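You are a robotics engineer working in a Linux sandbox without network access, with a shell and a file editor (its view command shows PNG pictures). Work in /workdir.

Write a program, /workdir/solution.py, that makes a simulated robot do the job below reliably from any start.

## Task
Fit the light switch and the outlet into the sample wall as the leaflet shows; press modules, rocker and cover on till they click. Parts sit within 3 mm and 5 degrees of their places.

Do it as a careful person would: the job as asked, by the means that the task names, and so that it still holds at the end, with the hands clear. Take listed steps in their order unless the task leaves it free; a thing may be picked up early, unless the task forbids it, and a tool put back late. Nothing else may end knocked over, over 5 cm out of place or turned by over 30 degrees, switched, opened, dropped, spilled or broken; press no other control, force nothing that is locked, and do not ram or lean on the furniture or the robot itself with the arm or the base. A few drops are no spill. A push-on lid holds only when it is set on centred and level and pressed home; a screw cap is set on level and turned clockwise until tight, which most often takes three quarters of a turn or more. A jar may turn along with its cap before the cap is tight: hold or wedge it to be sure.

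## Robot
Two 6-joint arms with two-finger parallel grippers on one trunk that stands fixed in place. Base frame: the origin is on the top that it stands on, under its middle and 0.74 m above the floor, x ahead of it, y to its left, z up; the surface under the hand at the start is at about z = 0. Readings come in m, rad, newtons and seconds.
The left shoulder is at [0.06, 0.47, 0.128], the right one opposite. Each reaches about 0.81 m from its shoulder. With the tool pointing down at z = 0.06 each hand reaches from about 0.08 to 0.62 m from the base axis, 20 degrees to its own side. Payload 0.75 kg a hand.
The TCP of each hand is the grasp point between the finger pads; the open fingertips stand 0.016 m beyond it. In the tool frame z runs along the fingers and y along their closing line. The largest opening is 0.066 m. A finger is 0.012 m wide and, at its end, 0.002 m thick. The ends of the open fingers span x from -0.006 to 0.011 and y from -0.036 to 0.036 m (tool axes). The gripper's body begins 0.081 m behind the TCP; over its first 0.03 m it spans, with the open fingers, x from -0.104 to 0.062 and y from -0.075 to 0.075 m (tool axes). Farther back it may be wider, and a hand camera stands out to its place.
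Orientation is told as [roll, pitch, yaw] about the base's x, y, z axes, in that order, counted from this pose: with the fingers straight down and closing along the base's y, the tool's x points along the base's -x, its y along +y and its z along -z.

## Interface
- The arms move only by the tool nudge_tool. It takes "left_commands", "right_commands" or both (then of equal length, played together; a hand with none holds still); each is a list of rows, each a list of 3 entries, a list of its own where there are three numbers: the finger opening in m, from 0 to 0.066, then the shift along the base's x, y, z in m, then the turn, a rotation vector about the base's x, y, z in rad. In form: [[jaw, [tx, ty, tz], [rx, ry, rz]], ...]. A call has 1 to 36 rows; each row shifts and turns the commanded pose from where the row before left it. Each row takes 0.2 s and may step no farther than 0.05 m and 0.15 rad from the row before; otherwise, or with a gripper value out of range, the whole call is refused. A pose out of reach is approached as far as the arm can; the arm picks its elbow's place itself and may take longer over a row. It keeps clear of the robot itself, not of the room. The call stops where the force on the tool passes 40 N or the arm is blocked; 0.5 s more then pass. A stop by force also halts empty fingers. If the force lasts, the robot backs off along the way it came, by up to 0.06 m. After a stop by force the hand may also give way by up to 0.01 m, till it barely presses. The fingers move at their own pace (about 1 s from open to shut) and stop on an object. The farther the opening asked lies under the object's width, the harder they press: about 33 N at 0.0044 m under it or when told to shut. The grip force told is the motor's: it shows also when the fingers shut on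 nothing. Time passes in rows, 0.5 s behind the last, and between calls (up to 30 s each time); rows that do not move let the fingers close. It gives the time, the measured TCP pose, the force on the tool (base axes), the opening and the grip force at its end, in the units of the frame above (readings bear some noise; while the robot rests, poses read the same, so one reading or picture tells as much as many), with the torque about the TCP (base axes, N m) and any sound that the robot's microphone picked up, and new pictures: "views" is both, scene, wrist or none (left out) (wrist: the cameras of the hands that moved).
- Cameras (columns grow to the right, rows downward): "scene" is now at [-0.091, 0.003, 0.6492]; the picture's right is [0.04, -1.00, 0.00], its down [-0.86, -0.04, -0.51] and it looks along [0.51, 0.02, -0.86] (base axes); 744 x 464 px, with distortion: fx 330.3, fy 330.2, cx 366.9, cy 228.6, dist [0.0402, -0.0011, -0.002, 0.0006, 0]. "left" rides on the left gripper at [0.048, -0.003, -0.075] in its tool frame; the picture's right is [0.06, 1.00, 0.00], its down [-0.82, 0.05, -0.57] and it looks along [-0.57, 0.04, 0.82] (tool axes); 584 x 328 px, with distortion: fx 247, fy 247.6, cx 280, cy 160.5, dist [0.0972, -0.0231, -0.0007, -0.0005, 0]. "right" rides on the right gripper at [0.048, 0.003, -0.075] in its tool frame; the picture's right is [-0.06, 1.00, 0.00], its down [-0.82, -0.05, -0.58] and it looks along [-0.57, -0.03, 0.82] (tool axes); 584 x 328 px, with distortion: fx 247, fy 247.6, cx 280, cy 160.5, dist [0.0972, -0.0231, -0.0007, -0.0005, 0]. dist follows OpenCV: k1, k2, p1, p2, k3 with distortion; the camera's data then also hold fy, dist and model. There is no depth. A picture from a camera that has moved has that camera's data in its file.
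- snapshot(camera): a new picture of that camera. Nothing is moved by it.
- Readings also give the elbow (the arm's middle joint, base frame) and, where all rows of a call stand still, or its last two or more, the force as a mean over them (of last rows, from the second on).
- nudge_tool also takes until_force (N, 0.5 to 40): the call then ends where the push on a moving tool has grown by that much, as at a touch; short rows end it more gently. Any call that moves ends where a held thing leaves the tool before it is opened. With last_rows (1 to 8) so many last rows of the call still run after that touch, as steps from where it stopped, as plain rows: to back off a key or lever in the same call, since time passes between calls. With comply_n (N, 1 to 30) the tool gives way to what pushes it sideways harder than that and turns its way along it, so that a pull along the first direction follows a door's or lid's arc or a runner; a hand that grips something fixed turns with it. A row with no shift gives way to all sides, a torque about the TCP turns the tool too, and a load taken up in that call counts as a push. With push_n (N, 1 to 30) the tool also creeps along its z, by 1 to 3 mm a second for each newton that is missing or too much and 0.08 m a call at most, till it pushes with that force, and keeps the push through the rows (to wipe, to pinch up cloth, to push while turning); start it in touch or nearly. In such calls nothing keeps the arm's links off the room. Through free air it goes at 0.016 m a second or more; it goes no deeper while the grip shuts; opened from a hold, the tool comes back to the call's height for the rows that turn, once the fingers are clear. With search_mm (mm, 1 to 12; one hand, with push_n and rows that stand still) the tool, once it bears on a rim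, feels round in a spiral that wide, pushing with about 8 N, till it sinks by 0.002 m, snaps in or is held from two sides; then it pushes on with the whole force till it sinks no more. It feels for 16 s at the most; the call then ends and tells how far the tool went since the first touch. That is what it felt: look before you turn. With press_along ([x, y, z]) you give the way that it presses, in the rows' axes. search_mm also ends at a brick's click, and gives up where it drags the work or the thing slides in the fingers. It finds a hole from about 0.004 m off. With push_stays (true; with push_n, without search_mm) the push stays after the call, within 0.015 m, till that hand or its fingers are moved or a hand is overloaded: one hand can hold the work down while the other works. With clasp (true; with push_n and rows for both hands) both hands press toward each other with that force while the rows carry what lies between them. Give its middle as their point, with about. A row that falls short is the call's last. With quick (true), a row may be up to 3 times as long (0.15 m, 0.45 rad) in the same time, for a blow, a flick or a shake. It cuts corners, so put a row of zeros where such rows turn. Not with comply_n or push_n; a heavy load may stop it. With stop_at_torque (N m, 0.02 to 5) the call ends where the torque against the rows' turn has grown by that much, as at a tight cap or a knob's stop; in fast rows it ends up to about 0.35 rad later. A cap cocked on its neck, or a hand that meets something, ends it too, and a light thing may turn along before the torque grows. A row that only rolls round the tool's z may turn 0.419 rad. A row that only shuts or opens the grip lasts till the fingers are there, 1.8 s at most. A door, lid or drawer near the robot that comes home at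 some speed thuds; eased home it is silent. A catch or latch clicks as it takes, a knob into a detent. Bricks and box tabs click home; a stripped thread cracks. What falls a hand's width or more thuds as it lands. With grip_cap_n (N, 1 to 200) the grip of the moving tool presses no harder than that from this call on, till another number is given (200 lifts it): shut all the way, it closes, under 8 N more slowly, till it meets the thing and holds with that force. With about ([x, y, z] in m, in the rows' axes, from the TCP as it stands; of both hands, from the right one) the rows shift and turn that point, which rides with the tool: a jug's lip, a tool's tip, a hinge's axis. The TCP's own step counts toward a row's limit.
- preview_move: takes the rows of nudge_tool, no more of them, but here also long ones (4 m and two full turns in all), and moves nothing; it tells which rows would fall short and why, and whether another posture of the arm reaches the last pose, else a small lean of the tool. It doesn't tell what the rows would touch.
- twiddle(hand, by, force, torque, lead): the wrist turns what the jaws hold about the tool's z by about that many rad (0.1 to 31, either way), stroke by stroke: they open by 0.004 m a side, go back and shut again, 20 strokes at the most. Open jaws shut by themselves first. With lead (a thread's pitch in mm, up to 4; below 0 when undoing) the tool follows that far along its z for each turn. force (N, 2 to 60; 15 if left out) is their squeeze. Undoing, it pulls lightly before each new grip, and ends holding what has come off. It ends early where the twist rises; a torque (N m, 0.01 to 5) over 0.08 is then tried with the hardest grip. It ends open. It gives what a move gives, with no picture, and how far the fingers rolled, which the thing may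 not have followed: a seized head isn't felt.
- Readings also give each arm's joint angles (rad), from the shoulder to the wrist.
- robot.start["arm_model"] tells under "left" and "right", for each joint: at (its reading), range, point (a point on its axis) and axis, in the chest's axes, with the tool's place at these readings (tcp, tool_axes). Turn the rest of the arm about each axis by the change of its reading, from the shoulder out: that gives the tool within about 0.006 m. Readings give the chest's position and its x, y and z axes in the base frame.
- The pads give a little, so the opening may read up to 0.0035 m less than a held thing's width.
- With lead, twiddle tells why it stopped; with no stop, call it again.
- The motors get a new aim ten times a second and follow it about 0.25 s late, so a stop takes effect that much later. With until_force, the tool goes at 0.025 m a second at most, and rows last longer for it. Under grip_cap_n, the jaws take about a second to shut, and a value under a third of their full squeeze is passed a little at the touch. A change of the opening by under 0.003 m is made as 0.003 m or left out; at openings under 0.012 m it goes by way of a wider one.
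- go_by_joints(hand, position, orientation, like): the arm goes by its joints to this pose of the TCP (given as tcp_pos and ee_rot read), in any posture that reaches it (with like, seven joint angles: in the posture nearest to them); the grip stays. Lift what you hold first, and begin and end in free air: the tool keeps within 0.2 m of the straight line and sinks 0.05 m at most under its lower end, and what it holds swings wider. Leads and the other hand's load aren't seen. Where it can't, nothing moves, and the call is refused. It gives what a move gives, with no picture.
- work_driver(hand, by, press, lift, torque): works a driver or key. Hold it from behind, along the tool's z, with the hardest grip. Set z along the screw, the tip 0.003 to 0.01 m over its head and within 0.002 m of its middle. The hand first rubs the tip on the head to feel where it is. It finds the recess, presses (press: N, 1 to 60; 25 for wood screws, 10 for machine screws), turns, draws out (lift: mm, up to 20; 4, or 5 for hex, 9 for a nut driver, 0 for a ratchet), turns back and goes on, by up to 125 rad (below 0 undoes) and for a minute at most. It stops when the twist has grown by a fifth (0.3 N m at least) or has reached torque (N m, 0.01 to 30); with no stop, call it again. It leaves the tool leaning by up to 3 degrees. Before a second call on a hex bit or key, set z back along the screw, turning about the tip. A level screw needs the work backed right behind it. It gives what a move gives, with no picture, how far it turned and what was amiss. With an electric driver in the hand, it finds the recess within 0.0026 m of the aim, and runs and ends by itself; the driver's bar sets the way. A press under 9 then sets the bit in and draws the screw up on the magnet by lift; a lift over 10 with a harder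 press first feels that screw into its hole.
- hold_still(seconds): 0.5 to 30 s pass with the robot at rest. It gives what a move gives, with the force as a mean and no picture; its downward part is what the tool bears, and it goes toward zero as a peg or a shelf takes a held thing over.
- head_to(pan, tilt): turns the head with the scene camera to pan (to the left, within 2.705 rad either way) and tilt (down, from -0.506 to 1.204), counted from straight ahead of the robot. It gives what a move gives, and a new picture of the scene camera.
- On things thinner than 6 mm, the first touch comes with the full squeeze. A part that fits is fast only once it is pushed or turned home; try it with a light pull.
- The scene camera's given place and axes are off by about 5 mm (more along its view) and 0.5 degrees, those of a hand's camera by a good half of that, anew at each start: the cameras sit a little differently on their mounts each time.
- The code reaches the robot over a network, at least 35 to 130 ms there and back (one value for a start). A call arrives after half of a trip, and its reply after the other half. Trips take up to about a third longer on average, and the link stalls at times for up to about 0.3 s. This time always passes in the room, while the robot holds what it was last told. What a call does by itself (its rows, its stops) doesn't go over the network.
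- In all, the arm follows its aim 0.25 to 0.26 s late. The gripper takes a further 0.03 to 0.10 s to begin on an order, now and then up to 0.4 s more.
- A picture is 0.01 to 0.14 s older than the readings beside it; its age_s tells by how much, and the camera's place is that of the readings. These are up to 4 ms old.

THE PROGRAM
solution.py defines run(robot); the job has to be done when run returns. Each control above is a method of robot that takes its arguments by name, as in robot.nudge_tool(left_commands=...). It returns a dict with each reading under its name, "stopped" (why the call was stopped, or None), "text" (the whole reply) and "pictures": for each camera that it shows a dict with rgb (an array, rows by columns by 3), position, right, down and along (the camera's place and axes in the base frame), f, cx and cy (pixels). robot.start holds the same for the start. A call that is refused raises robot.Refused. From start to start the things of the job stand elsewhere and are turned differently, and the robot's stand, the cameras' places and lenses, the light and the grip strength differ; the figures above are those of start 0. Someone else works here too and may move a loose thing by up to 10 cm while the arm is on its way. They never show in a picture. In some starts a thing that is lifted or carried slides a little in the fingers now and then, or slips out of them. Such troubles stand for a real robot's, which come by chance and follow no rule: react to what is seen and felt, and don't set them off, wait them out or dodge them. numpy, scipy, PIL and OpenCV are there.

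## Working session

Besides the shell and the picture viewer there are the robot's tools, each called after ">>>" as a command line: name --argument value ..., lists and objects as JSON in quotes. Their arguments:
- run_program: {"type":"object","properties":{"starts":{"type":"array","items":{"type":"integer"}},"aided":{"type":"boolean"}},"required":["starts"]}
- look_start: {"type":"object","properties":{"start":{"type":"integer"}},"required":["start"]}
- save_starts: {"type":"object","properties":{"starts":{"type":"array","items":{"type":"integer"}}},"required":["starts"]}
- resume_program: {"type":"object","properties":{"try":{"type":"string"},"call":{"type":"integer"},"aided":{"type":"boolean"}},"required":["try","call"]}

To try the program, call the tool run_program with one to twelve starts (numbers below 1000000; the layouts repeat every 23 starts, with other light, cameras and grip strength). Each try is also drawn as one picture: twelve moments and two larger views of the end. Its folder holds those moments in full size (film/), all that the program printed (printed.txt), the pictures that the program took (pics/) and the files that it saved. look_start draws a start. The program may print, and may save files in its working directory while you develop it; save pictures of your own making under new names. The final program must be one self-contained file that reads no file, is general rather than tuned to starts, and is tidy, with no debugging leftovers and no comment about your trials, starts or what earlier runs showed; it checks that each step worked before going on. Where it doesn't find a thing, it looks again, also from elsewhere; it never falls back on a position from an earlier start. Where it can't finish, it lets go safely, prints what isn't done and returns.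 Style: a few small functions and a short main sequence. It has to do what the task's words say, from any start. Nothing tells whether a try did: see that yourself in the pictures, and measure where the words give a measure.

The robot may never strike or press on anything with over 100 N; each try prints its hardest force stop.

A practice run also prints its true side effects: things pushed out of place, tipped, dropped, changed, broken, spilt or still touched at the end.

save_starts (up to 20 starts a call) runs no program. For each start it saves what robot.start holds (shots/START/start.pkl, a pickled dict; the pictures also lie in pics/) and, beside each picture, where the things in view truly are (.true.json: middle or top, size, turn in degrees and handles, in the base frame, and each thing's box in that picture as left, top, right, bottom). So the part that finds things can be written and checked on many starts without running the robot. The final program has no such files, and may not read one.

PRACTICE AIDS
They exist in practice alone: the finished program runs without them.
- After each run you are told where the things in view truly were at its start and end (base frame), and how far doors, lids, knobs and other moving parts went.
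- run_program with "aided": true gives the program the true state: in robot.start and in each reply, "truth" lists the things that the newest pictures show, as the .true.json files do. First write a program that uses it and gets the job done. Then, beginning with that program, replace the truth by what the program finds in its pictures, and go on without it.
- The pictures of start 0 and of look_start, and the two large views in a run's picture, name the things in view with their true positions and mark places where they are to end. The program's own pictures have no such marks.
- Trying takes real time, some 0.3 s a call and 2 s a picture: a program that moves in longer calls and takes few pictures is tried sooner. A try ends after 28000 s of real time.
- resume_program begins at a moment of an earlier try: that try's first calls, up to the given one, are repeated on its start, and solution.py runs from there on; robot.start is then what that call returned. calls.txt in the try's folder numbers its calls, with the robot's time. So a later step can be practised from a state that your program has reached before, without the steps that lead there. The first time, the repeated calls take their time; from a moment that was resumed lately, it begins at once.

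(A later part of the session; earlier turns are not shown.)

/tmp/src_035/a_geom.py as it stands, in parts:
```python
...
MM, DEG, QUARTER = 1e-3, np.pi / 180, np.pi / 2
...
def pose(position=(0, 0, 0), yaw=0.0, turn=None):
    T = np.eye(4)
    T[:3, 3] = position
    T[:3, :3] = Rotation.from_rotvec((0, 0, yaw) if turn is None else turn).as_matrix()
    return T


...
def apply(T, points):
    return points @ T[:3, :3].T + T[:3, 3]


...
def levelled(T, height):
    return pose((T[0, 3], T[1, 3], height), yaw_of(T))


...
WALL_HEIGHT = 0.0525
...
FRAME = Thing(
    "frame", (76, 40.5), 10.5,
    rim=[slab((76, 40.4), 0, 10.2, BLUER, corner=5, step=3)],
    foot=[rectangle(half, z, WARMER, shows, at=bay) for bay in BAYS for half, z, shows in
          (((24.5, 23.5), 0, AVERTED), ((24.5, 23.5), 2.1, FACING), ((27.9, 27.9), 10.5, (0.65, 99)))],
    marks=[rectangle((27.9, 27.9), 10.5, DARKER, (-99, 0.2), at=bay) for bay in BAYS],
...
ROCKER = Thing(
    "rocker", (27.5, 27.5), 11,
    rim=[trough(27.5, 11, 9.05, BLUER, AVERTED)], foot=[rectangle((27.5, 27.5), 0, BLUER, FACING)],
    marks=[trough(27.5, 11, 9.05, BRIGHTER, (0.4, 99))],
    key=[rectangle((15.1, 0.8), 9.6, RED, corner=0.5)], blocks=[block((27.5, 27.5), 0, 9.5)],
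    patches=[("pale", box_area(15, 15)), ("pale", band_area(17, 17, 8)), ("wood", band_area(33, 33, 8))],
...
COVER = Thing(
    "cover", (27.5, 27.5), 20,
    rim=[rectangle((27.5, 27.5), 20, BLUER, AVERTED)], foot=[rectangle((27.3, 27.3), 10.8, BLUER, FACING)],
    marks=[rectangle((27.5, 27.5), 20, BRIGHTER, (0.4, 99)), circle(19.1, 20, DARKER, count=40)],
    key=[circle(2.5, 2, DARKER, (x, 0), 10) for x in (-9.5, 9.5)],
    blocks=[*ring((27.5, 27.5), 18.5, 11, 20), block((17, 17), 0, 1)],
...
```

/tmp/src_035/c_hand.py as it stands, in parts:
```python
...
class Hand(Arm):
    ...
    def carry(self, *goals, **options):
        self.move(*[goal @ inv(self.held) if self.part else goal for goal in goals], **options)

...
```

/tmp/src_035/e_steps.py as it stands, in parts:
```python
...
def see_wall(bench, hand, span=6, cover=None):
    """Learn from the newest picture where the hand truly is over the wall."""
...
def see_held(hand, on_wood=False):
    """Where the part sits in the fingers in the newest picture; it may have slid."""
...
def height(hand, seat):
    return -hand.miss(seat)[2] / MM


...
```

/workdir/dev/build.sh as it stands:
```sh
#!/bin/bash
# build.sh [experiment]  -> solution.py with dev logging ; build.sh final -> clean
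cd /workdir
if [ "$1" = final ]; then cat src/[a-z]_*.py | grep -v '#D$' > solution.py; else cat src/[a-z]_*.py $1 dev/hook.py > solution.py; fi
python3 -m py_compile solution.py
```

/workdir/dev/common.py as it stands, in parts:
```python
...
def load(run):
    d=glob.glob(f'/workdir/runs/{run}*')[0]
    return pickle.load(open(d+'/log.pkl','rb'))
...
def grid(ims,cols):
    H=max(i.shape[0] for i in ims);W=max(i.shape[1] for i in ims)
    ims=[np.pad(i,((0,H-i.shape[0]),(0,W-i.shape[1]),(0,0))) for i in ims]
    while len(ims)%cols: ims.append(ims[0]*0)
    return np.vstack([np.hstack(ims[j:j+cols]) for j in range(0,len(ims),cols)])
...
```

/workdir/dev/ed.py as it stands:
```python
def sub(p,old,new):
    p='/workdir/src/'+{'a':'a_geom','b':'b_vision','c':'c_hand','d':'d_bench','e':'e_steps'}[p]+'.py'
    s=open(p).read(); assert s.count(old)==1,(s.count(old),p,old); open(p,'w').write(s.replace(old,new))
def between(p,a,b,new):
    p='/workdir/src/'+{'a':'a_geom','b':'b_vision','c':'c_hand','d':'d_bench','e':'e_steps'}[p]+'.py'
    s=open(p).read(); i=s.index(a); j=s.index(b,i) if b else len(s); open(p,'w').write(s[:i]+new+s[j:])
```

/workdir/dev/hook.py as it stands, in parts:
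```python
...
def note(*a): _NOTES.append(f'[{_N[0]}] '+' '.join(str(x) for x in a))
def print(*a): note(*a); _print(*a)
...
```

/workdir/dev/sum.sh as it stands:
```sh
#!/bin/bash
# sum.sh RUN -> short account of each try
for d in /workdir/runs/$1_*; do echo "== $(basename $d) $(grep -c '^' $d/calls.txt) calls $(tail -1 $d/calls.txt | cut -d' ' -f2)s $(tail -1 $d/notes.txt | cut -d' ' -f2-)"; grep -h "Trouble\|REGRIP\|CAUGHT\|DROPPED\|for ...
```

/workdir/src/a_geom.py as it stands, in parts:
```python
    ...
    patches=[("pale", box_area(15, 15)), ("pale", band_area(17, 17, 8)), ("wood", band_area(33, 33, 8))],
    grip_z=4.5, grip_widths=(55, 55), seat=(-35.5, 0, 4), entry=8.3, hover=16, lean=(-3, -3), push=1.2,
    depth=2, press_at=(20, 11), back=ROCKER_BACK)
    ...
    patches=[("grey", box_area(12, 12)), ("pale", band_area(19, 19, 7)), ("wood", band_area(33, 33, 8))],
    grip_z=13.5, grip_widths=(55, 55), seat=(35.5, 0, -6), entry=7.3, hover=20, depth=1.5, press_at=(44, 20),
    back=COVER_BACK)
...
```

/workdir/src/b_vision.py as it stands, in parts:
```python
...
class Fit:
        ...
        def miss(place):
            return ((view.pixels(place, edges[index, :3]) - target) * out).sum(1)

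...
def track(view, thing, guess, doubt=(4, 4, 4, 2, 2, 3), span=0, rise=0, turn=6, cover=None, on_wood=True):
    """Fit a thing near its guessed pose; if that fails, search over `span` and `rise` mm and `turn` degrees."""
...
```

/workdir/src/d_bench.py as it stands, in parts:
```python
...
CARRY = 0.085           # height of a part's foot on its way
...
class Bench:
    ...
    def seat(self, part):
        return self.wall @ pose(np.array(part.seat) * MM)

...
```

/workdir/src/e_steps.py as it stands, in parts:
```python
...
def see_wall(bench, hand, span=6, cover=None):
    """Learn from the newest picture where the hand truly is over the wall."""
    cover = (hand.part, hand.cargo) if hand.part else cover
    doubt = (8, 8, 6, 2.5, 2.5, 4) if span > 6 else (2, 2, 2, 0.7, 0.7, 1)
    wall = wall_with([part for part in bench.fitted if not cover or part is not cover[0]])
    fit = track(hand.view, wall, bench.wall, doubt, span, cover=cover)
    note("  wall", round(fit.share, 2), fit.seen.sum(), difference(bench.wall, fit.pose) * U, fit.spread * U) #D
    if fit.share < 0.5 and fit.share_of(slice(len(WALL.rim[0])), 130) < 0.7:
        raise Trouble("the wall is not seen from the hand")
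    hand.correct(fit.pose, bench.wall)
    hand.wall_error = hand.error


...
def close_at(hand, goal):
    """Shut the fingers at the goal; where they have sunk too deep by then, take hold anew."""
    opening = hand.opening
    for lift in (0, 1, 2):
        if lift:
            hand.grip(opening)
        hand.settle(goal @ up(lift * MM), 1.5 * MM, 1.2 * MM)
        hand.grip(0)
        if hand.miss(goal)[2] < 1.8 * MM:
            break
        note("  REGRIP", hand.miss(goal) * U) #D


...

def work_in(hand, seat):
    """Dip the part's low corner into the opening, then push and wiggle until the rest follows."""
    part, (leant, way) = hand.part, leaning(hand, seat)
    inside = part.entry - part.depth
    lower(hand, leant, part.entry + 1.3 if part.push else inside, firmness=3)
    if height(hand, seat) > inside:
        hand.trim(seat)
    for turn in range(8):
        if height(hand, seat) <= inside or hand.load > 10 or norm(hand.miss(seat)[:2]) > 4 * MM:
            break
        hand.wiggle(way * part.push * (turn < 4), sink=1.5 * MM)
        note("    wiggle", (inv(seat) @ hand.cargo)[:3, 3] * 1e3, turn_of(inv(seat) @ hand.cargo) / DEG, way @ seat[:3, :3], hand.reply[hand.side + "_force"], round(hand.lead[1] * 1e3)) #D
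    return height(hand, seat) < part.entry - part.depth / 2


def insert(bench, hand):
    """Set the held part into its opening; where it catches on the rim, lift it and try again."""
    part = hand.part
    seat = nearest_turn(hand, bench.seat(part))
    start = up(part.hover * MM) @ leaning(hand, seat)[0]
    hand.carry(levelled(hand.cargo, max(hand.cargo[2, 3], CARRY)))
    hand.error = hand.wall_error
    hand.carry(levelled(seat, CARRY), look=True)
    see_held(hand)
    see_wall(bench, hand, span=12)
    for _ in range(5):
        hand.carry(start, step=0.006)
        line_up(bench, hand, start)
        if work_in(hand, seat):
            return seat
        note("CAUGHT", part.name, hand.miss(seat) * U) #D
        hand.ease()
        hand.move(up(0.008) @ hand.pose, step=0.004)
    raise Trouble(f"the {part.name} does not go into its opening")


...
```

```bash
cd /workdir/dev && python3 - <<'E'
from ed import *
sub('e','''    doubt = (8, 8, 6, 2.5, 2.5, 4) if span > 6 else (2, 2, 2, 0.7, 0.7, 1)
''','''    near, wide = (2, 2, 2, 0.7, 0.7, 1), (8, 8, 6, 2.5, 2.5, 4)
''')
sub('e','''    fit = track(hand.view, wall, bench.wall, doubt, span, cover=cover)
''','''    fit = track(hand.view, wall, bench.wall, wide if span > 6 else near, span, cover=cover)
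    if fit.share < 0.7:
        again = track(hand.view, wall, fit.pose, wide, 16, rise=8, cover=cover)
        if again.share > fit.share + 0.15: note("  WIDER", round(fit.share, 2)) #D
        fit = again if again.share > fit.share + 0.15 else fit
''')
sub('e','''def insert(bench, hand):
''','''def vantage(bench, hand, seat):
    """A place over the wall from which the held part does not hide the wall's far end."""
    ahead = (seat @ inv(hand.held))[:3, 0]
    return levelled(pose(-2 * max((seat - bench.wall)[:3, 3] @ ahead, 0) * ahead) @ seat, CARRY)


def insert(bench, hand):
''')
sub('e','''    hand.carry(levelled(seat, CARRY), look=True)
    see_held(hand)
    see_wall(bench, hand, span=12)
''','''    hand.carry(vantage(bench, hand, seat), look=True)
    see_held(hand)
    see_wall(bench, hand, span=12)
    if norm(hand.miss(seat)[:2]) > 0.025:
        hand.carry(levelled(seat, CARRY), look=True)
        see_held(hand)
''')
sub('e','''    return height(hand, seat) < part.entry - part.depth / 2
''','''    return height(hand, seat) < part.entry - part.depth / 2 or (part in (ROCKER, COVER) and on_frame(hand))
''')
sub('e','''def work_in(hand, seat):
''','''def on_frame(hand):
    """Whether a fingertip has come down on the fitted frame, so that the hand can go no deeper."""
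    tips = apply(hand.pose, np.array([(x, y, 0) for x in (-0.004, 0.004) for y in (-0.029, 0.029)]))
    return tips[:, 2].min() < WALL_HEIGHT + (FRAME.seat[2] + FRAME.top + 0.5) * MM


def work_in(hand, seat):
''')
sub('e','''        if hand.miss(goal)[2] < 1.8 * MM:''','''        if hand.miss(goal)[2] < 1.3 * MM:''')
sub('a','grip_z=4.5, grip_widths=(55, 55), seat=(-35.5','grip_z=4.9, grip_widths=(55, 55), seat=(-35.5')
sub('a','grip_z=13.5,','grip_z=14,')
E
cd ..; grep -h "width" runs/035_*/notes.txt | awk '{print $4}' | sort | uniq -c; grep -c REGRIP runs/035_*/notes.txt | tr '\n' ' '; dev/build.sh
```

```text
     19 0.015
     43 0.046
      5 0.048
     28 0.055
runs/035_start33/notes.txt:1 runs/035_start34/notes.txt:0 runs/035_start36/notes.txt:0 runs/035_start37/notes.txt:0 runs/035_start38/notes.txt:0 runs/035_start39/notes.txt:0 runs/035_start40/notes.txt:0 runs/035_start41/notes.txt:0 runs/035_start42/notes.txt:0 runs/035_start44/notes.txt:0 runs/035_start45/notes.txt:0 runs/035_start53/notes.txt:0 
```

>>> run_program --starts '[41,53,38,37,39,42,46,47,48,49,50,51]'

```text
start 41: the program ran to its end; ended at 354 s after 267 calls; force stops 0; side effects: none; picture: runs/036_start41/film.png
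truly, at the start (base frame, m): double frame middle [0.264, 0.383, 0.005], turned 158.0 degrees; switch module middle [0.168, 0.235, 0.018], turned 76.0 degrees; outlet module middle [0.094, 0.094, 0.018], turned -70.0 degrees; switch rocker middle [0.146, -0.204, 0.005], turned -101.0 degrees; outlet cover middle [0.333, -0.136, 0.01], turned 114.0 degrees; new cartridge middle [0.2, -0.54, 0.032], turned -90.0 degrees; mixer tap leaflet middle [0.509, -0.75, 0.133], turned -90.0 degrees; switch and outlet leaflet middle [0.513, 0.051, 0.133], turned -94.0 degrees
truly, at the end (base frame, m): double frame middle [0.25, 0.05, 0.059], turned -90.0 degrees; outlet module middle [0.25, 0.014, 0.044], turned -90.0 degrees; switch rocker middle [0.25, 0.086, 0.062], turned -90.0 degrees; outlet cover middle [0.25, 0.015, 0.057], turned 89.0 degrees; new cartridge middle [0.2, -0.54, 0.032], turned -90.0 degrees; switch and outlet leaflet middle [0.513, 0.051, 0.133], turned -94.0 degrees
All parts are fitted and home.

start 53: the program ran to its end; ended at 363 s after 276 calls; force stops 0; side effects: none; picture: runs/036_start53/film.png
truly, at the start (base frame, m): double frame middle [0.356, 0.316, 0.005], turned 36.0 degrees; switch module middle [0.095, -0.075, 0.018], turned 10.0 degrees; outlet module middle [0.262, -0.223, 0.018], turned 84.0 degrees; switch rocker middle [0.351, 0.019, 0.005], turned 24.0 degrees; outlet cover middle [0.206, -0.355, 0.01], turned -56.0 degrees; switch and outlet leaflet middle [0.529, -0.058, 0.133], turned -92.0 degrees; new cartridge middle [0.2, -0.59, 0.032], turned -90.0 degrees
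truly, at the end (base frame, m): double frame middle [0.25, 0.0, 0.059], turned 90.0 degrees; outlet module middle [0.25, -0.036, 0.044], turned 90.0 degrees; switch rocker middle [0.25, 0.036, 0.062], turned 90.0 degrees; outlet cover middle [0.25, -0.035, 0.057], turned -90.0 degrees; new cartridge middle [0.2, -0.59, 0.032], turned -90.0 degrees
Trouble: the outlet module is not where it was seen
All parts are fitted and home.

start 38: the program ran to its end; ended at 449 s after 318 calls; force stops 0; side effects: none; picture: runs/036_start38/film.png
truly, at the start (base frame, m): double frame middle [0.273, 0.478, 0.005], turned -21.0 degrees; switch module middle [0.419, 0.459, 0.018], turned 163.0 degrees; outlet module middle [0.259, -0.182, 0.018], turned 87.0 degrees; switch rocker middle [0.345, -0.082, 0.005], turned -118.0 degrees; outlet cover middle [0.137, -0.15, 0.01], turned -74.0 degrees; switch and outlet leaflet middle [0.557, 0.126, 0.133], turned -94.0 degrees
truly, at the end (base frame, m): double frame middle [0.3, 0.15, 0.059], turned -90.0 degrees; switch rocker middle [0.3, 0.185, 0.062], turned -90.0 degrees; outlet cover middle [0.3, 0.114, 0.057], turned -90.0 degrees; new cartridge middle [0.25, -0.44, 0.032], turned -90.0 degrees; mixer tap leaflet middle [0.559, -0.65, 0.133], turned -90.0 degrees; switch and outlet leaflet middle [0.557, 0.126, 0.133], turned -94.0 degrees
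Trouble: the outlet module is not where it was seen
All parts are fitted and home.

start 37: the program ran to its end; ended at 505 s after 332 calls; force stops 0; side effects: none; picture: runs/036_start37/film.png
truly, at the start (base frame, m): double frame middle [0.153, 0.237, 0.005], turned -88.0 degrees; switch module middle [0.347, 0.149, 0.018], turned -114.0 degrees; outlet module middle [0.203, -0.244, 0.018], turned 34.0 degrees; switch rocker middle [0.116, -0.031, 0.005], turned 80.0 degrees; outlet cover middle [0.372, -0.371, 0.01], turned 61.0 degrees; switch and outlet leaflet middle [0.567, 0.004, 0.133], turned -90.0 degrees
truly, at the end (base frame, m): double frame middle [0.3, -0.05, 0.059], turned -90.0 degrees; switch module middle [0.3, -0.015, 0.044], turned -90.0 degrees; outlet module middle [0.3, -0.086, 0.044], turned 90.0 degrees; switch rocker middle [0.3, -0.014, 0.062], turned 90.0 degrees; outlet cover middle [0.3, -0.085, 0.057], turned 90.0 degrees; new cartridge middle [0.25, -0.64, 0.032], turned -90.0 degrees
Trouble: the frame is not where it was seen
Trouble: stopped in row 9 (left hand): the held thing left the tool; the commanded pose is now the measured one
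All parts are fitted and home.

start 39: the program ran to its end; ended at 1665 s after 398 calls; force stops 0; side effects: none; picture: runs/036_start39/film.png
truly, at the start (base frame, m): double frame middle [0.204, 0.328, 0.005], turned 84.0 degrees; switch module middle [0.388, 0.261, 0.018], turned -75.0 degrees; outlet module middle [0.346, -0.213, 0.018], turned -137.0 degrees; switch rocker middle [0.134, -0.192, 0.005], turned -11.0 degrees; outlet cover middle [0.216, -0.331, 0.01], turned -71.0 degrees; switch and outlet leaflet middle [0.555, 0.054, 0.133], turned -90.0 degrees; new cartridge middle [0.25, -0.54, 0.032], turned -90.0 degrees
truly, at the end (base frame, m): double frame middle [0.3, 0.05, 0.059], turned 90.0 degrees; switch module middle [0.3, 0.086, 0.044], turned -90.0 degrees; outlet module middle [0.3, 0.015, 0.044], turned -91.0 degrees; switch rocker middle [0.226, 0.069, 0.005], turned -89.0 degrees; outlet cover middle [0.216, -0.331, 0.01], turned -71.0 degrees; new cartridge middle [0.25, -0.54, 0.032], turned -90.0 degrees
Trouble: the rocker is not where it was seen
Trouble: the rocker is not where it was seen
Trouble: the rocker is not where it was seen
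Trouble: the rocker is not where it was seen
Trouble: the rocker is not where it was seen
Trouble: the rocker is not where it was seen
Trouble: the rocker is not where it was seen
Trouble: the rocker is not in sight
Trouble: the rocker is not where it was seen
Trouble: the rocker is not where it was seen
Trouble: the rocker is not where it was seen
Trouble: the rocker is not where it was seen
Not fitted or not clicked home: rocker, cover

start 42: the program ran to its end; ended at 395 s after 307 calls; force stops 0; side effects: none; picture: runs/036_start42/film.png
truly, at the start (base frame, m): double frame middle [0.123, 0.175, 0.005], turned 100.0 degrees; switch module middle [0.365, 0.157, 0.018], turned -125.0 degrees; outlet module middle [0.338, -0.249, 0.018], turned -90.0 degrees; switch rocker middle [0.228, -0.236, 0.005], turned -115.0 degrees; outlet cover middle [0.077, -0.231, 0.01], turned 34.0 degrees; switch and outlet leaflet middle [0.547, 0.082, 0.133], turned -92.0 degrees; new cartridge middle [0.25, -0.64, 0.032], turned -90.0 degrees
truly, at the end (base frame, m): double frame middle [0.3, -0.05, 0.059], turned 90.0 degrees; switch rocker middle [0.3, -0.014, 0.062], turned -89.0 degrees; outlet cover middle [0.3, -0.085, 0.057], turned 90.0 degrees; new cartridge middle [0.25, -0.64, 0.032], turned -90.0 degrees; switch and outlet leaflet middle [0.547, 0.082, 0.133], turned -92.0 degrees
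Trouble: stopped in row 7 (right hand): the held thing left the tool; the commanded pose is now the measured one
All parts are fitted and home.

start 46: the program ran to its end; ended at 374 s after 276 calls; force stops 0; side effects: none; picture: runs/036_start46/film.png
truly, at the start (base frame, m): double frame middle [0.262, 0.357, 0.005], turned 56.0 degrees; switch module middle [0.146, -0.022, 0.018], turned 29.0 degrees; outlet module middle [0.285, -0.143, 0.018], turned -24.0 degrees; switch rocker middle [0.232, -0.34, 0.005], turned 104.0 degrees; outlet cover middle [0.117, -0.182, 0.01], turned 71.0 degrees; switch and outlet leaflet middle [0.566, 0.011, 0.133], turned -86.0 degrees; new cartridge middle [0.25, -0.54, 0.032], turned -90.0 degrees
truly, at the end (base frame, m): double frame middle [0.3, 0.05, 0.059], turned 90.0 degrees; outlet module middle [0.3, 0.014, 0.044], turned -89.0 degrees; switch rocker middle [0.3, 0.086, 0.062], turned 90.0 degrees; outlet cover middle [0.3, 0.015, 0.057], turned 90.0 degrees; new cartridge middle [0.25, -0.54, 0.032], turned -90.0 degrees
Trouble: the outlet module is not where it was seen
All parts are fitted and home.

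start 47: the program ran to its end; ended at 426 s after 331 calls; force stops 0; side effects: none; picture: runs/036_start47/film.png
truly, at the start (base frame, m): double frame middle [0.043, 0.188, 0.005], turned -143.0 degrees; switch module middle [0.337, 0.204, 0.018], turned -140.0 degrees; outlet module middle [0.3, -0.301, 0.018], turned 10.0 degrees; switch rocker middle [0.192, -0.261, 0.005], turned 109.0 degrees; outlet cover middle [0.407, -0.367, 0.01], turned -48.0 degrees; switch and outlet leaflet middle [0.565, -0.035, 0.133], turned -91.0 degrees
truly, at the end (base frame, m): double frame middle [0.3, -0.05, 0.059], turned -90.0 degrees; switch rocker middle [0.3, -0.014, 0.062], turned 90.0 degrees; outlet cover middle [0.3, -0.085, 0.057], turned 89.0 degrees; new cartridge middle [0.25, -0.64, 0.032], turned -90.0 degrees
Trouble: stopped in row 11 (left hand): the held thing left the tool; the commanded pose is now the measured one
All parts are fitted and home.

start 48: the program ran to its end; ended at 395 s after 286 calls; force stops 0; side effects: none; picture: runs/036_start48/film.png
truly, at the start (base frame, m): double frame middle [0.305, 0.329, 0.005], turned 8.0 degrees; switch module middle [0.194, 0.081, 0.018], turned -105.0 degrees; outlet module middle [0.428, -0.154, 0.018], turned -72.0 degrees; switch rocker middle [0.14, -0.288, 0.005], turned -109.0 degrees; outlet cover middle [0.02, -0.211, 0.01], turned -9.0 degrees; switch and outlet leaflet middle [0.526, 0.167, 0.133], turned -96.0 degrees; new cartridge middle [0.25, -0.54, 0.032], turned -90.0 degrees
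truly, at the end (base frame, m): double frame middle [0.3, 0.05, 0.059], turned 90.0 degrees; outlet module middle [0.3, 0.015, 0.044], turned 90.0 degrees; switch rocker middle [0.3, 0.086, 0.062], turned -90.0 degrees; outlet cover middle [0.3, 0.015, 0.057], turned -90.0 degrees; new cartridge middle [0.25, -0.54, 0.032], turned -90.0 degrees; switch and outlet leaflet middle [0.526, 0.167, 0.133], turned -96.0 degrees
All parts are fitted and home.

start 49: the program ran to its end; ended at 405 s after 328 calls; force stops 1, the hardest at 40 N; side effects: none; picture: runs/036_start49/film.png
truly, at the start (base frame, m): double frame middle [0.176, 0.195, 0.005], turned -101.0 degrees; switch module middle [0.37, 0.192, 0.018], turned 101.0 degrees; outlet module middle [0.421, -0.283, 0.018], turned 162.0 degrees; switch rocker middle [0.126, -0.052, 0.005], turned 97.0 degrees; outlet cover middle [0.368, -0.384, 0.01], turned 56.0 degrees; switch and outlet leaflet middle [0.56, 0.031, 0.133], turned -94.0 degrees
truly, at the end (base frame, m): double frame middle [0.3, -0.05, 0.059], turned -90.0 degrees; switch rocker middle [0.3, -0.014, 0.062], turned 90.0 degrees; outlet cover middle [0.3, -0.085, 0.057], turned 90.0 degrees; new cartridge middle [0.25, -0.64, 0.032], turned -90.0 degrees
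Trouble: the outlet module is not where it was seen
Trouble: the cover is not in its seat
Trouble: stopped in row 1 (right hand): the force on the tool passed its limit at 40 N (the readings are from after the stop); the commanded pose is now the measured one
All parts are fitted and home.

start 50: the program ran to its end; ended at 460 s after 330 calls; force stops 0; side effects: none; picture: runs/036_start50/film.png
truly, at the start (base frame, m): double frame middle [0.158, 0.16, 0.005], turned 109.0 degrees; switch module middle [0.338, 0.197, 0.018], turned 73.0 degrees; outlet module middle [0.273, -0.273, 0.018], turned -98.0 degrees; switch rocker middle [0.094, -0.193, 0.005], turned 151.0 degrees; outlet cover middle [0.277, -0.426, 0.01], turned 149.0 degrees; switch and outlet leaflet middle [0.544, -0.102, 0.133], turned -97.0 degrees; new cartridge middle [0.25, -0.64, 0.032], turned -90.0 degrees
truly, at the end (base frame, m): double frame middle [0.3, -0.05, 0.059], turned -90.0 degrees; switch rocker middle [0.3, -0.014, 0.062], turned 90.0 degrees; outlet cover middle [0.3, -0.085, 0.057], turned -90.0 degrees; new cartridge middle [0.25, -0.64, 0.032], turned -90.0 degrees; switch and outlet leaflet middle [0.544, -0.102, 0.133], turned -97.0 degrees
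Trouble: the rocker is not where it was seen
All parts are fitted and home.

start 51: the program ran to its end; ended at 656 s after 380 calls; force stops 0; side effects: none; picture: runs/036_start51/film.png
truly, at the start (base frame, m): double frame middle [0.287, 0.421, 0.005], turned -1.0 degrees; switch module middle [0.167, 0.042, 0.018], turned 84.0 degrees; outlet module middle [0.39, -0.223, 0.018], turned -123.0 degrees; switch rocker middle [0.101, -0.134, 0.005], turned -98.0 degrees; outlet cover middle [0.266, -0.222, 0.01], turned 87.0 degrees; switch and outlet leaflet middle [0.532, 0.136, 0.133], turned -101.0 degrees; new cartridge middle [0.25, -0.49, 0.032], turned -90.0 degrees
truly, at the end (base frame, m): double frame middle [0.3, 0.1, 0.059], turned 90.0 degrees; switch rocker middle [0.3, 0.136, 0.062], turned -90.0 degrees; outlet cover middle [0.3, 0.065, 0.057], turned 91.0 degrees; new cartridge middle [0.25, -0.49, 0.032], turned -90.0 degrees; switch and outlet leaflet middle [0.532, 0.136, 0.133], turned -101.0 degrees; mixer tap leaflet middle [0.559, -0.7, 0.133], turned -90.0 degrees
Trouble: stopped in row 3 (left hand): the held thing left the tool; the commanded pose is now the measured one
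Trouble: the outlet module is not where it was seen
Trouble: stopped in row 8 (left hand): the held thing left the tool; the commanded pose is now the measured one
All parts are fitted and home.
```

```bash
cd /workdir && W=110 dev/sum.sh 036 | grep -v "^\[[0-9]*\] Trouble: the rocker is not where" ; awk '/FITTED frame/{p=1} p' runs/036_start39/notes.txt | cut -c1-150 | head -50
```

```text
== 036_start37 332 calls 504.7s real 492 cpu 52
[23] Trouble: the frame is not where it was seen
[33] DROPPED frame [169.96  67.98  24.22]
[51]   REGRIP [-0.7   1.72  1.42  0.7  -0.23 -0.29]
[63] CAUGHT cover [-0.39  0.13 -7.81  1.07 -0.87 -0.11]
== 036_start38 318 calls 449.3s real 416 cpu 14
[13] Trouble: the outlet module is not where it was seen
== 036_start39 398 calls 1665.3s real 1699 cpu 718
[146] Trouble: the rocker is not in sight
[195] Not fitted or not clicked home: rocker, cover
== 036_start41 267 calls 354.1s real 360 cpu 13
[32]   REGRIP [-0.47 -1.12  1.34  0.15 -0.    0.18]
[43] CAUGHT cover [ -0.2   -0.47 -12.48   0.73  -0.45   0.13]
== 036_start42 307 calls 395.1s real 406 cpu 19
[25]   REGRIP [ 0.13  1.05  1.92  0.3   0.16 -0.18]
[34] DROPPED rocker [300.57 -86.83  83.06]
== 036_start46 276 calls 373.9s real 359 cpu 15
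[13] Trouble: the outlet module is not where it was seen
== 036_start47 331 calls 425.8s real 428 cpu 28
[21] DROPPED frame [102.95  65.64  82.78]
[29]   REGRIP [-0.49 -1.45  1.44 -0.19 -0.06  0.13]
[52] CAUGHT cover [ -0.39  -0.37 -12.57   0.84  -0.61   0.27]
== 036_start48 286 calls 394.7s real 400 cpu 12
[34] CAUGHT rocker [-0.18  0.22 -7.53 -3.46 -4.4   0.02]
== 036_start49 328 calls 404.6s real 414 cpu 20
[13] Trouble: the outlet module is not where it was seen
[48] Trouble: the cover is not in its seat
[51]   !! right None stopped in row 1 (right hand): the force on the tool passed its limit at 40 N (the readin
[51] Trouble: stopped in row 1 (right hand): the force on the tool passed its limit at 40 N (the readings are 
== 036_start50 330 calls 460.2s real 439 cpu 13
[22]   REGRIP [-0.16  0.09  1.4   0.36  0.1  -0.06]
[26]   REGRIP [ 1.05  1.1   1.83  0.33 -0.31 -0.1 ]
[48] CAUGHT cover [ -0.    -0.08 -12.72   1.24  -0.17  -0.28]
== 036_start51 380 calls 656.1s real 632 cpu 110
[9] DROPPED switch module [170.06  42.1   85.76]
[28] Trouble: the outlet module is not where it was seen
[71] DROPPED cover [302.16 136.22  94.52]
== 036_start53 276 calls 363.3s real 355 cpu 15
[13] Trouble: the outlet module is not where it was seen
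[24] FITTED frame False [1, 1]
[24] fetch rocker right [0.33 0.63] 115.0
[25]   see rocker [(0.74, 0.0), (1.0, 1.0)] [ 7.65  4.77  1.67  0.54 -0.69 93.67]
[26]   see rocker [(1.0, 1.0)] [-2.69 -0.29 -0.76  0.84  0.46  0.85]
[26]     settle 3 [ 0.16  0.14  0.13 -0.08 -0.18  0.13]
[27]   see rocker [(1.0, 1.0)] [-0.13  0.02 -0.23  0.15  0.18  0.22]
[27]     settle 1 [ 0.25  0.43 -0.11  0.06  0.25 -0.28]
[27]   width 0.054 0.055 [ 0.16  1.01  0.57  0.33  0.15 -0.3 ]
[27]   way out [ 0. -0. -0.]
[28]   held 0.99 [ 0.06  0.03  0.14  0.24 -0.32 -0.13] [ 1.11  0.03 -4.18]
[28]     lower [ 0.83  1.89 -6.79  2.92  0.84 -0.22] [0.2, -2.7, 1.5] -7
[28]     lower [ 0.72  1.79 -1.29  3.21  0.84 -0.16] [-1.2, -4.7, 9.1] 3
[28]     lower [ 0.53  0.39 -0.79  2.92  0.84 -0.22] [-1.2, -8.2, 14.8] 13
[28]     lower [ 0.6  -1.25  0.53  2.52  0.95 -0.1 ] [0.1, -6.3, 16.5] 19
[28]     lower [ 0.47 -1.7   1.23  2.41  1.05  0.02] [-0.7, -5.0, 21.1] 27
[29]   see rocker [(0.98, 1.0), (0.71, 0.0)] [ 0.6   0.11  1.25  0.47 -0.28 -1.54]
[30]   see rocker [(0.0, 0.0)] [0. 0. 0. 0. 0. 0.]
[30] Trouble: the rocker is not where it was seen
[31]   wall 0.87 653 [ 2.29  1.2  -0.52  0.08 -0.43  0.06] [0.1  0.05 0.12 0.12 0.07 0.05]
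[31]   hunt []
[32]   wall 0.84 660 [ 0.48 -0.07 -0.01 -0.22 -0.33 -0.04] [0.21 0.06 0.17 0.13 0.07 0.06]
[32]   hunt []
[33]   wall 0.89 650 [ 0.13 -1.55 -0.74 -0.15  0.03  0.28] [0.1  0.05 0.11 0.11 0.06 0.05]
[33]   hunt []
[34]   wall 0.87 656 [-1.75 -1.58 -0.18 -0.2   0.31  0.61] [0.21 0.06 0.15 0.11 0.06 0.06]
[34]   hunt []
[35] spot rocker 0.53 0.8 [395. 155.]
[35] spot cover 1.47 0.9 [ 220. -345.]
[35]   stranger 0.39 [200.  55.   0.]
[35]   tour 0 89 0 [0.03 0.16 0.16]
[35]   tour 45 130 0 [0.03 0.11 0.11]
[35]   tour 90 167 16 [0.03 0.03 0.  ]
[35]   tour 135 -158 10 [0.03 0.03 0.  ]
[36]   hunt []
[36]   tour 180 -121 0 [0. 0. 0.]
[37]   hunt []
[37]   tour -45 38 0 [0. 0. 0.]
[38]   hunt []
[38]   tour -90 -24 0 [0. 0. 0.]
[39]   hunt []
[39]   tour -135 -78 0 [0. 0. 0.]
[40]   hunt []
[41] spot rocker 0.53 0.8 [395. 155.]
[41] spot cover 1.47 0.9 [ 220. -345.]
[41] fetch rocker left [0.49 0.49] 303.8
[42]   see rocker [(0.0, 0.0), (0.0, 0.0)] [0. 0. 0. 0. 0. 0.]
[42] Trouble: the rocker is not where it was seen
[43]   wall 0.87 647 [-0.51 -0.11 -0.05  0.25  0.31  0.03] [0.1  0.05 0.11 0.1  0.06 0.04]
[43]   hunt []
[44]   wall 0.83 665 [ 0.59  0.    0.08 -0.15 -0.21 -0.08] [0.21 0.06 0.16 0.12 0.07 0.06]
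```

```bash
cd /workdir/dev && python3 - <<'E'
from common import *
L,V=load('036_start39'); print(sorted(V)[24:45])
ims=[]
for n in (35,29,30,31,33,42):
    im=V[n]['rgb'].astype(np.uint8)[...,::-1].copy()
    if n==35: im=cv2.resize(im[140:304,220:512],None,fx=2,fy=2,interpolation=cv2.INTER_CUBIC)
    cv2.putText(im,str(n),(4,16),0,.6,(0,255,255),1); ims.append(im)
cv2.imwrite('a.png',grid(ims,3))
E
ls ../runs/036_start39/pics | sed -n 30,50p | tr '\n' ' '
```

```text
[27, 28, 29, 30, 31, 32, 33, 34, 35, 36, 37, 38, 39, 40, 41, 42, 43, 44, 45, 46, 47]
060_right.png 064_right.json 064_right.png 067_right.json 067_right.png 071_right.json 071_right.png 095_left.json 095_left.png 099_left.json 099_left.png 103_left.json 103_left.png 105_left.json 105_left.png 107_left.json 107_left.png 113_left.json 113_left.png 137_left.json 137_left.png 
```

View /workdir/dev/a.png

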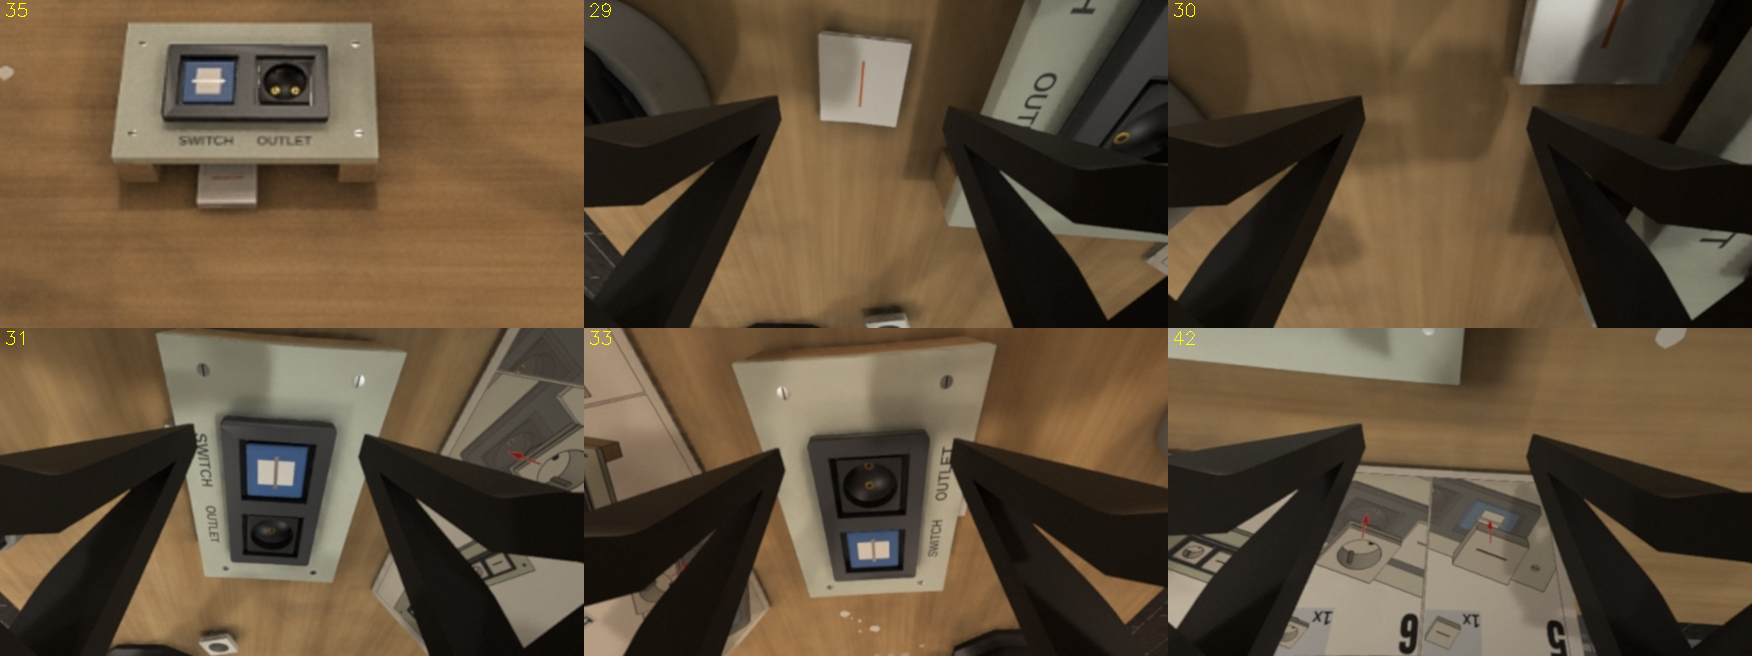

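```bash
cd /workdir && awk '/fetch cover/{p=1} p' runs/036_start49/notes.txt | cut -c1-165 | head -75; for s in 41 47 50; do grep -B6 "CAUGHT cover" runs/036_start$s/notes.txt | cut -c1-150; done
```

```text
[40] fetch cover right [0.37 0.49] 295.5
[41]   see cover [(0.99, 1.0), (0.87, 0.0)] [-1.29 -0.81 -2.6   0.4   0.32  2.09]
[42]   see cover [(0.96, 0.75)] [ 0.53 -0.03  0.11  0.47  0.03  0.14]
[42]     settle 2 [-0.88 -0.35 -0.17  0.19 -0.25 -0.14]
[43]   see cover [(0.92, 0.65)] [-0.18  0.06 -0.29  0.03 -0.29 -0.08]
[43]     settle 3 [ 0.46 -0.2   0.29 -0.09 -0.06  0.11]
[43]   width 0.0541 0.055 [ 0.12 -0.78  0.29  0.04  0.13  0.34]
[43]   way out [ 0. -0. -0.]
[44]   held 0.96 [ 0.63 -0.07  0.34  0.02 -0.06  0.18] [  0.04  -0.07 -13.37]
[45]   held 0.9 [-0.17  0.09  0.13  0.3   0.48  0.21] [ -0.13   0.02 -13.24]
[45]   wall 0.76 395 [-0.43  0.34 -0.63  0.44  0.09 -0.11] [0.06 0.06 0.12 0.11 0.07 0.05]
[45]     settle 1 [ 0.34  0.03 -0.08 -0.04 -0.07  0.17]
[46]   held 0.89 [ 0.41  0.04 -0.13  0.06 -0.29 -0.27] [  0.28   0.06 -13.37]
[46]   wall 0.69 426 [-0.28 -0.35  0.66 -0.37 -0.17 -0.03] [0.06 0.04 0.11 0.12 0.06 0.05]
[46]     off [ 0.13 -0.65  1.04 -0.7  -0.31  0.41]
[46]     settle 1 [-0.08 -0.29  1.33 -0.58 -0.31  0.29]
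[46]     lower [  0.35  -0.66 -17.78  -0.52  -0.42   0.01] [-0.3, 0.5, 2.2] 9
[46]     lower [  0.47  -0.43 -15.88  -0.46  -0.47  -0.11] [-0.1, 0.5, 2.3] 11
[46]     lower [ -0.18   0.93 -13.32   0.05  -0.36  -0.04] [-1.4, -2.3, 1.7] 11
[46]     lower [  0.59   0.06 -10.43   0.11  -0.7   -0.04] [-0.8, -3.4, 1.2] 8
[46]     lower [ 0.55 -0.08 -9.14  0.22 -0.82 -0.04] [-1.1, -1.8, 2.3] 9
[46]     lower [-0.01 -0.23 -7.14  0.34 -0.71 -0.04] [0.2, 0.1, 3.2] 9
[46]     lower [-0.17 -0.58 -6.23  0.22 -0.59 -0.1 ] [1.1, 0.3, 2.9] 13
[46]     lower [-0.36 -1.5  -5.45  0.39 -0.59  0.02] [0.9, -0.1, 4.4] 12
[47]   wall 0.81 499 [ 0.45  0.47 -0.16 -0.05 -0.1   0.07] [0.1  0.05 0.14 0.11 0.08 0.05]
[47]   check cover 1.0 [-0.92 -0.6   2.82 -1.85  4.51 -0.18] [0.15 0.08 0.29 0.62 0.5  0.24]
[48]   wall 0.82 501 [-0.13 -0.11  0.18 -0.04  0.02  0.02] [0.11 0.05 0.16 0.13 0.09 0.05]
[48]   check cover 1.0 [-0.81 -0.57  2.59 -1.85  4.13 -0.19] [0.15 0.08 0.33 0.68 0.56 0.26]
[48] Trouble: the cover is not in its seat
[48] fetch cover right [0.51 0.49] 332.1
[48]   grasp cost 10.6
[49]   see cover [(0.95, 1.0), (0.82, 0.0)] [-0.32  0.04  0.17 -0.11  1.1   0.25]
[49]   grasp cost 10.6
[49]   grasp cost 10.6
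[49]   grasp cost 10.6
[50]   see cover [(0.99, 1.0)] [-0.17  0.09  0.5  -0.06  0.18  0.02]
[50]     settle 0 [ 0.59  0.72 -3.75 -0.19  0.14  0.26]
[51]   see cover [(0.92, 0.8)] [ 0.62  0.55 -3.17  0.77 -4.27  0.52]
[51]   !! right None stopped in row 1 (right hand): the force on the tool passed its limit at 40 N (the readings are from after the stop); the commanded pose is now 
[51] Trouble: stopped in row 1 (right hand): the force on the tool passed its limit at 40 N (the readings are from after the stop); the commanded pose is now the mea
[51] fetch cover right [0.5  0.49] 348.7
[51]   grasp cost 10.5
[52]   see cover [(0.9, 1.0), (0.75, 0.0)] [ 0.44 -0.2   0.31  1.7  -1.18 -0.76]
[52]   grasp cost 10.6
[52]   grasp cost 10.6
[52]   grasp cost 10.6
[53]   see cover [(0.85, 1.0)] [-0.11  0.01  0.01 -0.13  0.13  0.03]
[53]     settle 3 [ 0.43  0.26  3.53 -0.29  0.19  0.18]
[54]   see cover [(0.87, 1.0)] [-0.05 -0.06  0.02 -0.03  0.09  0.1 ]
[54]     settle 6 [-0.21 -0.23 -3.05 -0.32  0.11 -0.12]
[54]   width 0.054 0.055 [-0.17 -2.3  -3.   -0.95  0.16  0.57]
[54]   way out [-0. -0. -0.]
[55]   held 0.88 [ 0.71  0.03 -0.46  0.24  0.69 -0.07] [ -1.88   0.03 -17.4 ]
[56]   held 0.86 [-0.09 -0.01  0.43  0.2  -0.48  0.35] [ -1.98   0.02 -16.98]
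[56]   wall 0.77 366 [-0.23 -0.35 -0.51  0.37  0.02 -0.26] [0.07 0.06 0.13 0.15 0.07 0.07]
[56]     settle 1 [ 0.1   0.14  0.79 -0.1   0.1   0.31]
[57]   held 0.95 [ 0.33 -0.   -0.28 -0.25 -0.71 -0.47] [ -1.65   0.02 -17.25]
[57]   wall 0.74 433 [-0.1   0.06 -0.04 -0.05  0.08 -0.1 ] [0.06 0.04 0.1  0.12 0.06 0.05]
[57]     off [-0.04 -0.22  1.06 -0.87  0.43  0.68]
[57]     settle 1 [ 0.06 -0.26  2.24 -0.75  0.32  0.16]
[57]     lower [  0.7    0.47 -14.42  -0.17   0.04  -0.06] [-5.1, -8.0, -2.2] 3
[57]     lower [ -0.2   -1.03 -13.5   -0.35   0.21  -0.06] [-1.7, -3.3, 2.2] 8
[57]     lower [ -0.07  -0.3  -10.95   0.06   0.15  -0.12] [-1.7, -3.2, 1.2] 7
[57]     lower [ 0.35  0.23 -7.69  0.46 -0.07 -0.11] [-3.6, -6.6, -0.6] 4
[57]     lower [-0.05 -0.47 -5.99  0.46 -0.07 -0.11] [-2.1, -3.3, 1.6] 7
[57]     lower [ 0.35  0.15 -3.24  0.86 -0.24 -0.1 ] [-3.7, -6.5, 0.5] 5
[58]   wall 0.78 498 [ 0.18  0.31  0.19 -0.08  0.08  0.17] [0.11 0.04 0.12 0.11 0.07 0.05]
[58]   check cover 1.0 [-0.13 -0.17  0.9   0.05 -0.19 -0.04] [0.12 0.08 0.26 0.59 0.49 0.23]
[59]   wall 0.77 489 [-0.03  0.1  -0.07 -0.01 -0.03 -0.06] [0.11 0.04 0.11 0.1  0.07 0.05]
[59]     settle 5 [-0.44 -0.36  1.86 -0.4  -0.13 -0.  ]
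[59]     lower [-0.24 -1.16 -5.84 -0.4  -0.13 -0.  ] [-1.7, -3.7, 1.5] 8
[59]     lower [-0.41 -0.64 -3.08  0.06 -0.25  0.06] [-1.9, -4.6, -0.2] 5
[59]     lower [ 0.23 -0.16 -1.8   0.35 -0.42  0.01] [-4.0, -7.5, 1.2] 8
[59]     lower [ 0.22 -0.26 -1.7   0.35 -0.42 -0.1 ] [-3.9, -6.8, 4.2] 12
[59]     lower [ 0.02 -0.66 -1.6   0.35 -0.42 -0.1 ] [-5.7, -7.6, 6.2] 15
[43]     lower [ -0.24   0.86 -13.01   1.    -0.21  -0.12] [-2.7, -6.6, 0.1] 5
[43]     lower [ -0.23   0.54 -12.5    0.95  -0.22   0.  ] [-3.7, -7.1, 3.7] 10
[43]     lower [ -0.22   0.54 -12.5    0.95  -0.22   0.06] [-2.9, -6.9, 4.5] 14
[43]     lower [ -0.11   0.44 -12.5    0.96  -0.22   0.17] [-1.5, -3.9, 9.4] 17
[43]     wiggle [ 0.42 -0.21 12.47] [ 0.45  0.61 -0.08] [ 0.71 -0.71  0.  ] [-0.7, -3.5, 9.3] 20
[43]     wiggle [ 0.47 -0.21 12.48] [ 0.45  0.73 -0.13] [ 0.71 -0.71  0.  ] [-0.4, -1.3, 12.3] 21
[43] CAUGHT cover [ -0.2   -0.47 -12.48   0.73  -0.45   0.13]
[52]     settle 6 [ 0.33  0.01  0.53 -0.19 -0.31 -0.13]
[52]     lower [ -0.14   1.13 -14.63   0.44  -0.37  -0.02] [-1.7, -4.3, 0.3] 1
[52]     lower [ -0.49  -0.07 -12.53   0.44  -0.25  -0.02] [-0.3, -1.1, 7.3] 6
[52]     lower [ -0.49  -0.07 -12.53   0.44  -0.25  -0.02] [-1.5, -4.0, 7.5] 11
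[52]     lower [ -0.49  -0.07 -12.53   0.44  -0.25  -0.02] [-1.4, -2.8, 11.0] 16
[52]     wiggle [-0.37  0.39 12.57] [-0.61 -0.84 -0.27] [-0.71  0.71  0.  ] [-0.4, -1.6, 14.5] 11
[52] CAUGHT cover [ -0.39  -0.37 -12.57   0.84  -0.61   0.27]
[48]     lower [ -0.    -0.25 -13.17   0.68  -0.12   0.14] [-1.2, -4.8, 2.7] 6
[48]     lower [ -0.04  -0.19 -12.98   0.79  -0.06   0.02] [-4.0, -6.4, 3.6] 10
[48]     lower [ -0.04  -0.17 -12.89   0.85  -0.06   0.02] [-5.4, -8.4, 5.6] 14
[48]     wiggle [-0.13  0.01 12.91] [-0.18 -1.13  0.28] [-0.71  0.71  0.  ] [-3.6, -6.6, 6.5] 14
[48]     wiggle [-0.07 -0.06 12.82] [-0.29 -1.25  0.17] [-0.71  0.71  0.  ] [-4.6, -8.8, 9.3] 15
[48]     wiggle [-0.08  0.   12.72] [-0.18 -1.24  0.28] [-0.71  0.71  0.  ] [-3.6, -8.9, 10.7] 19
[48] CAUGHT cover [ -0.    -0.08 -12.72   1.24  -0.17  -0.28]
```

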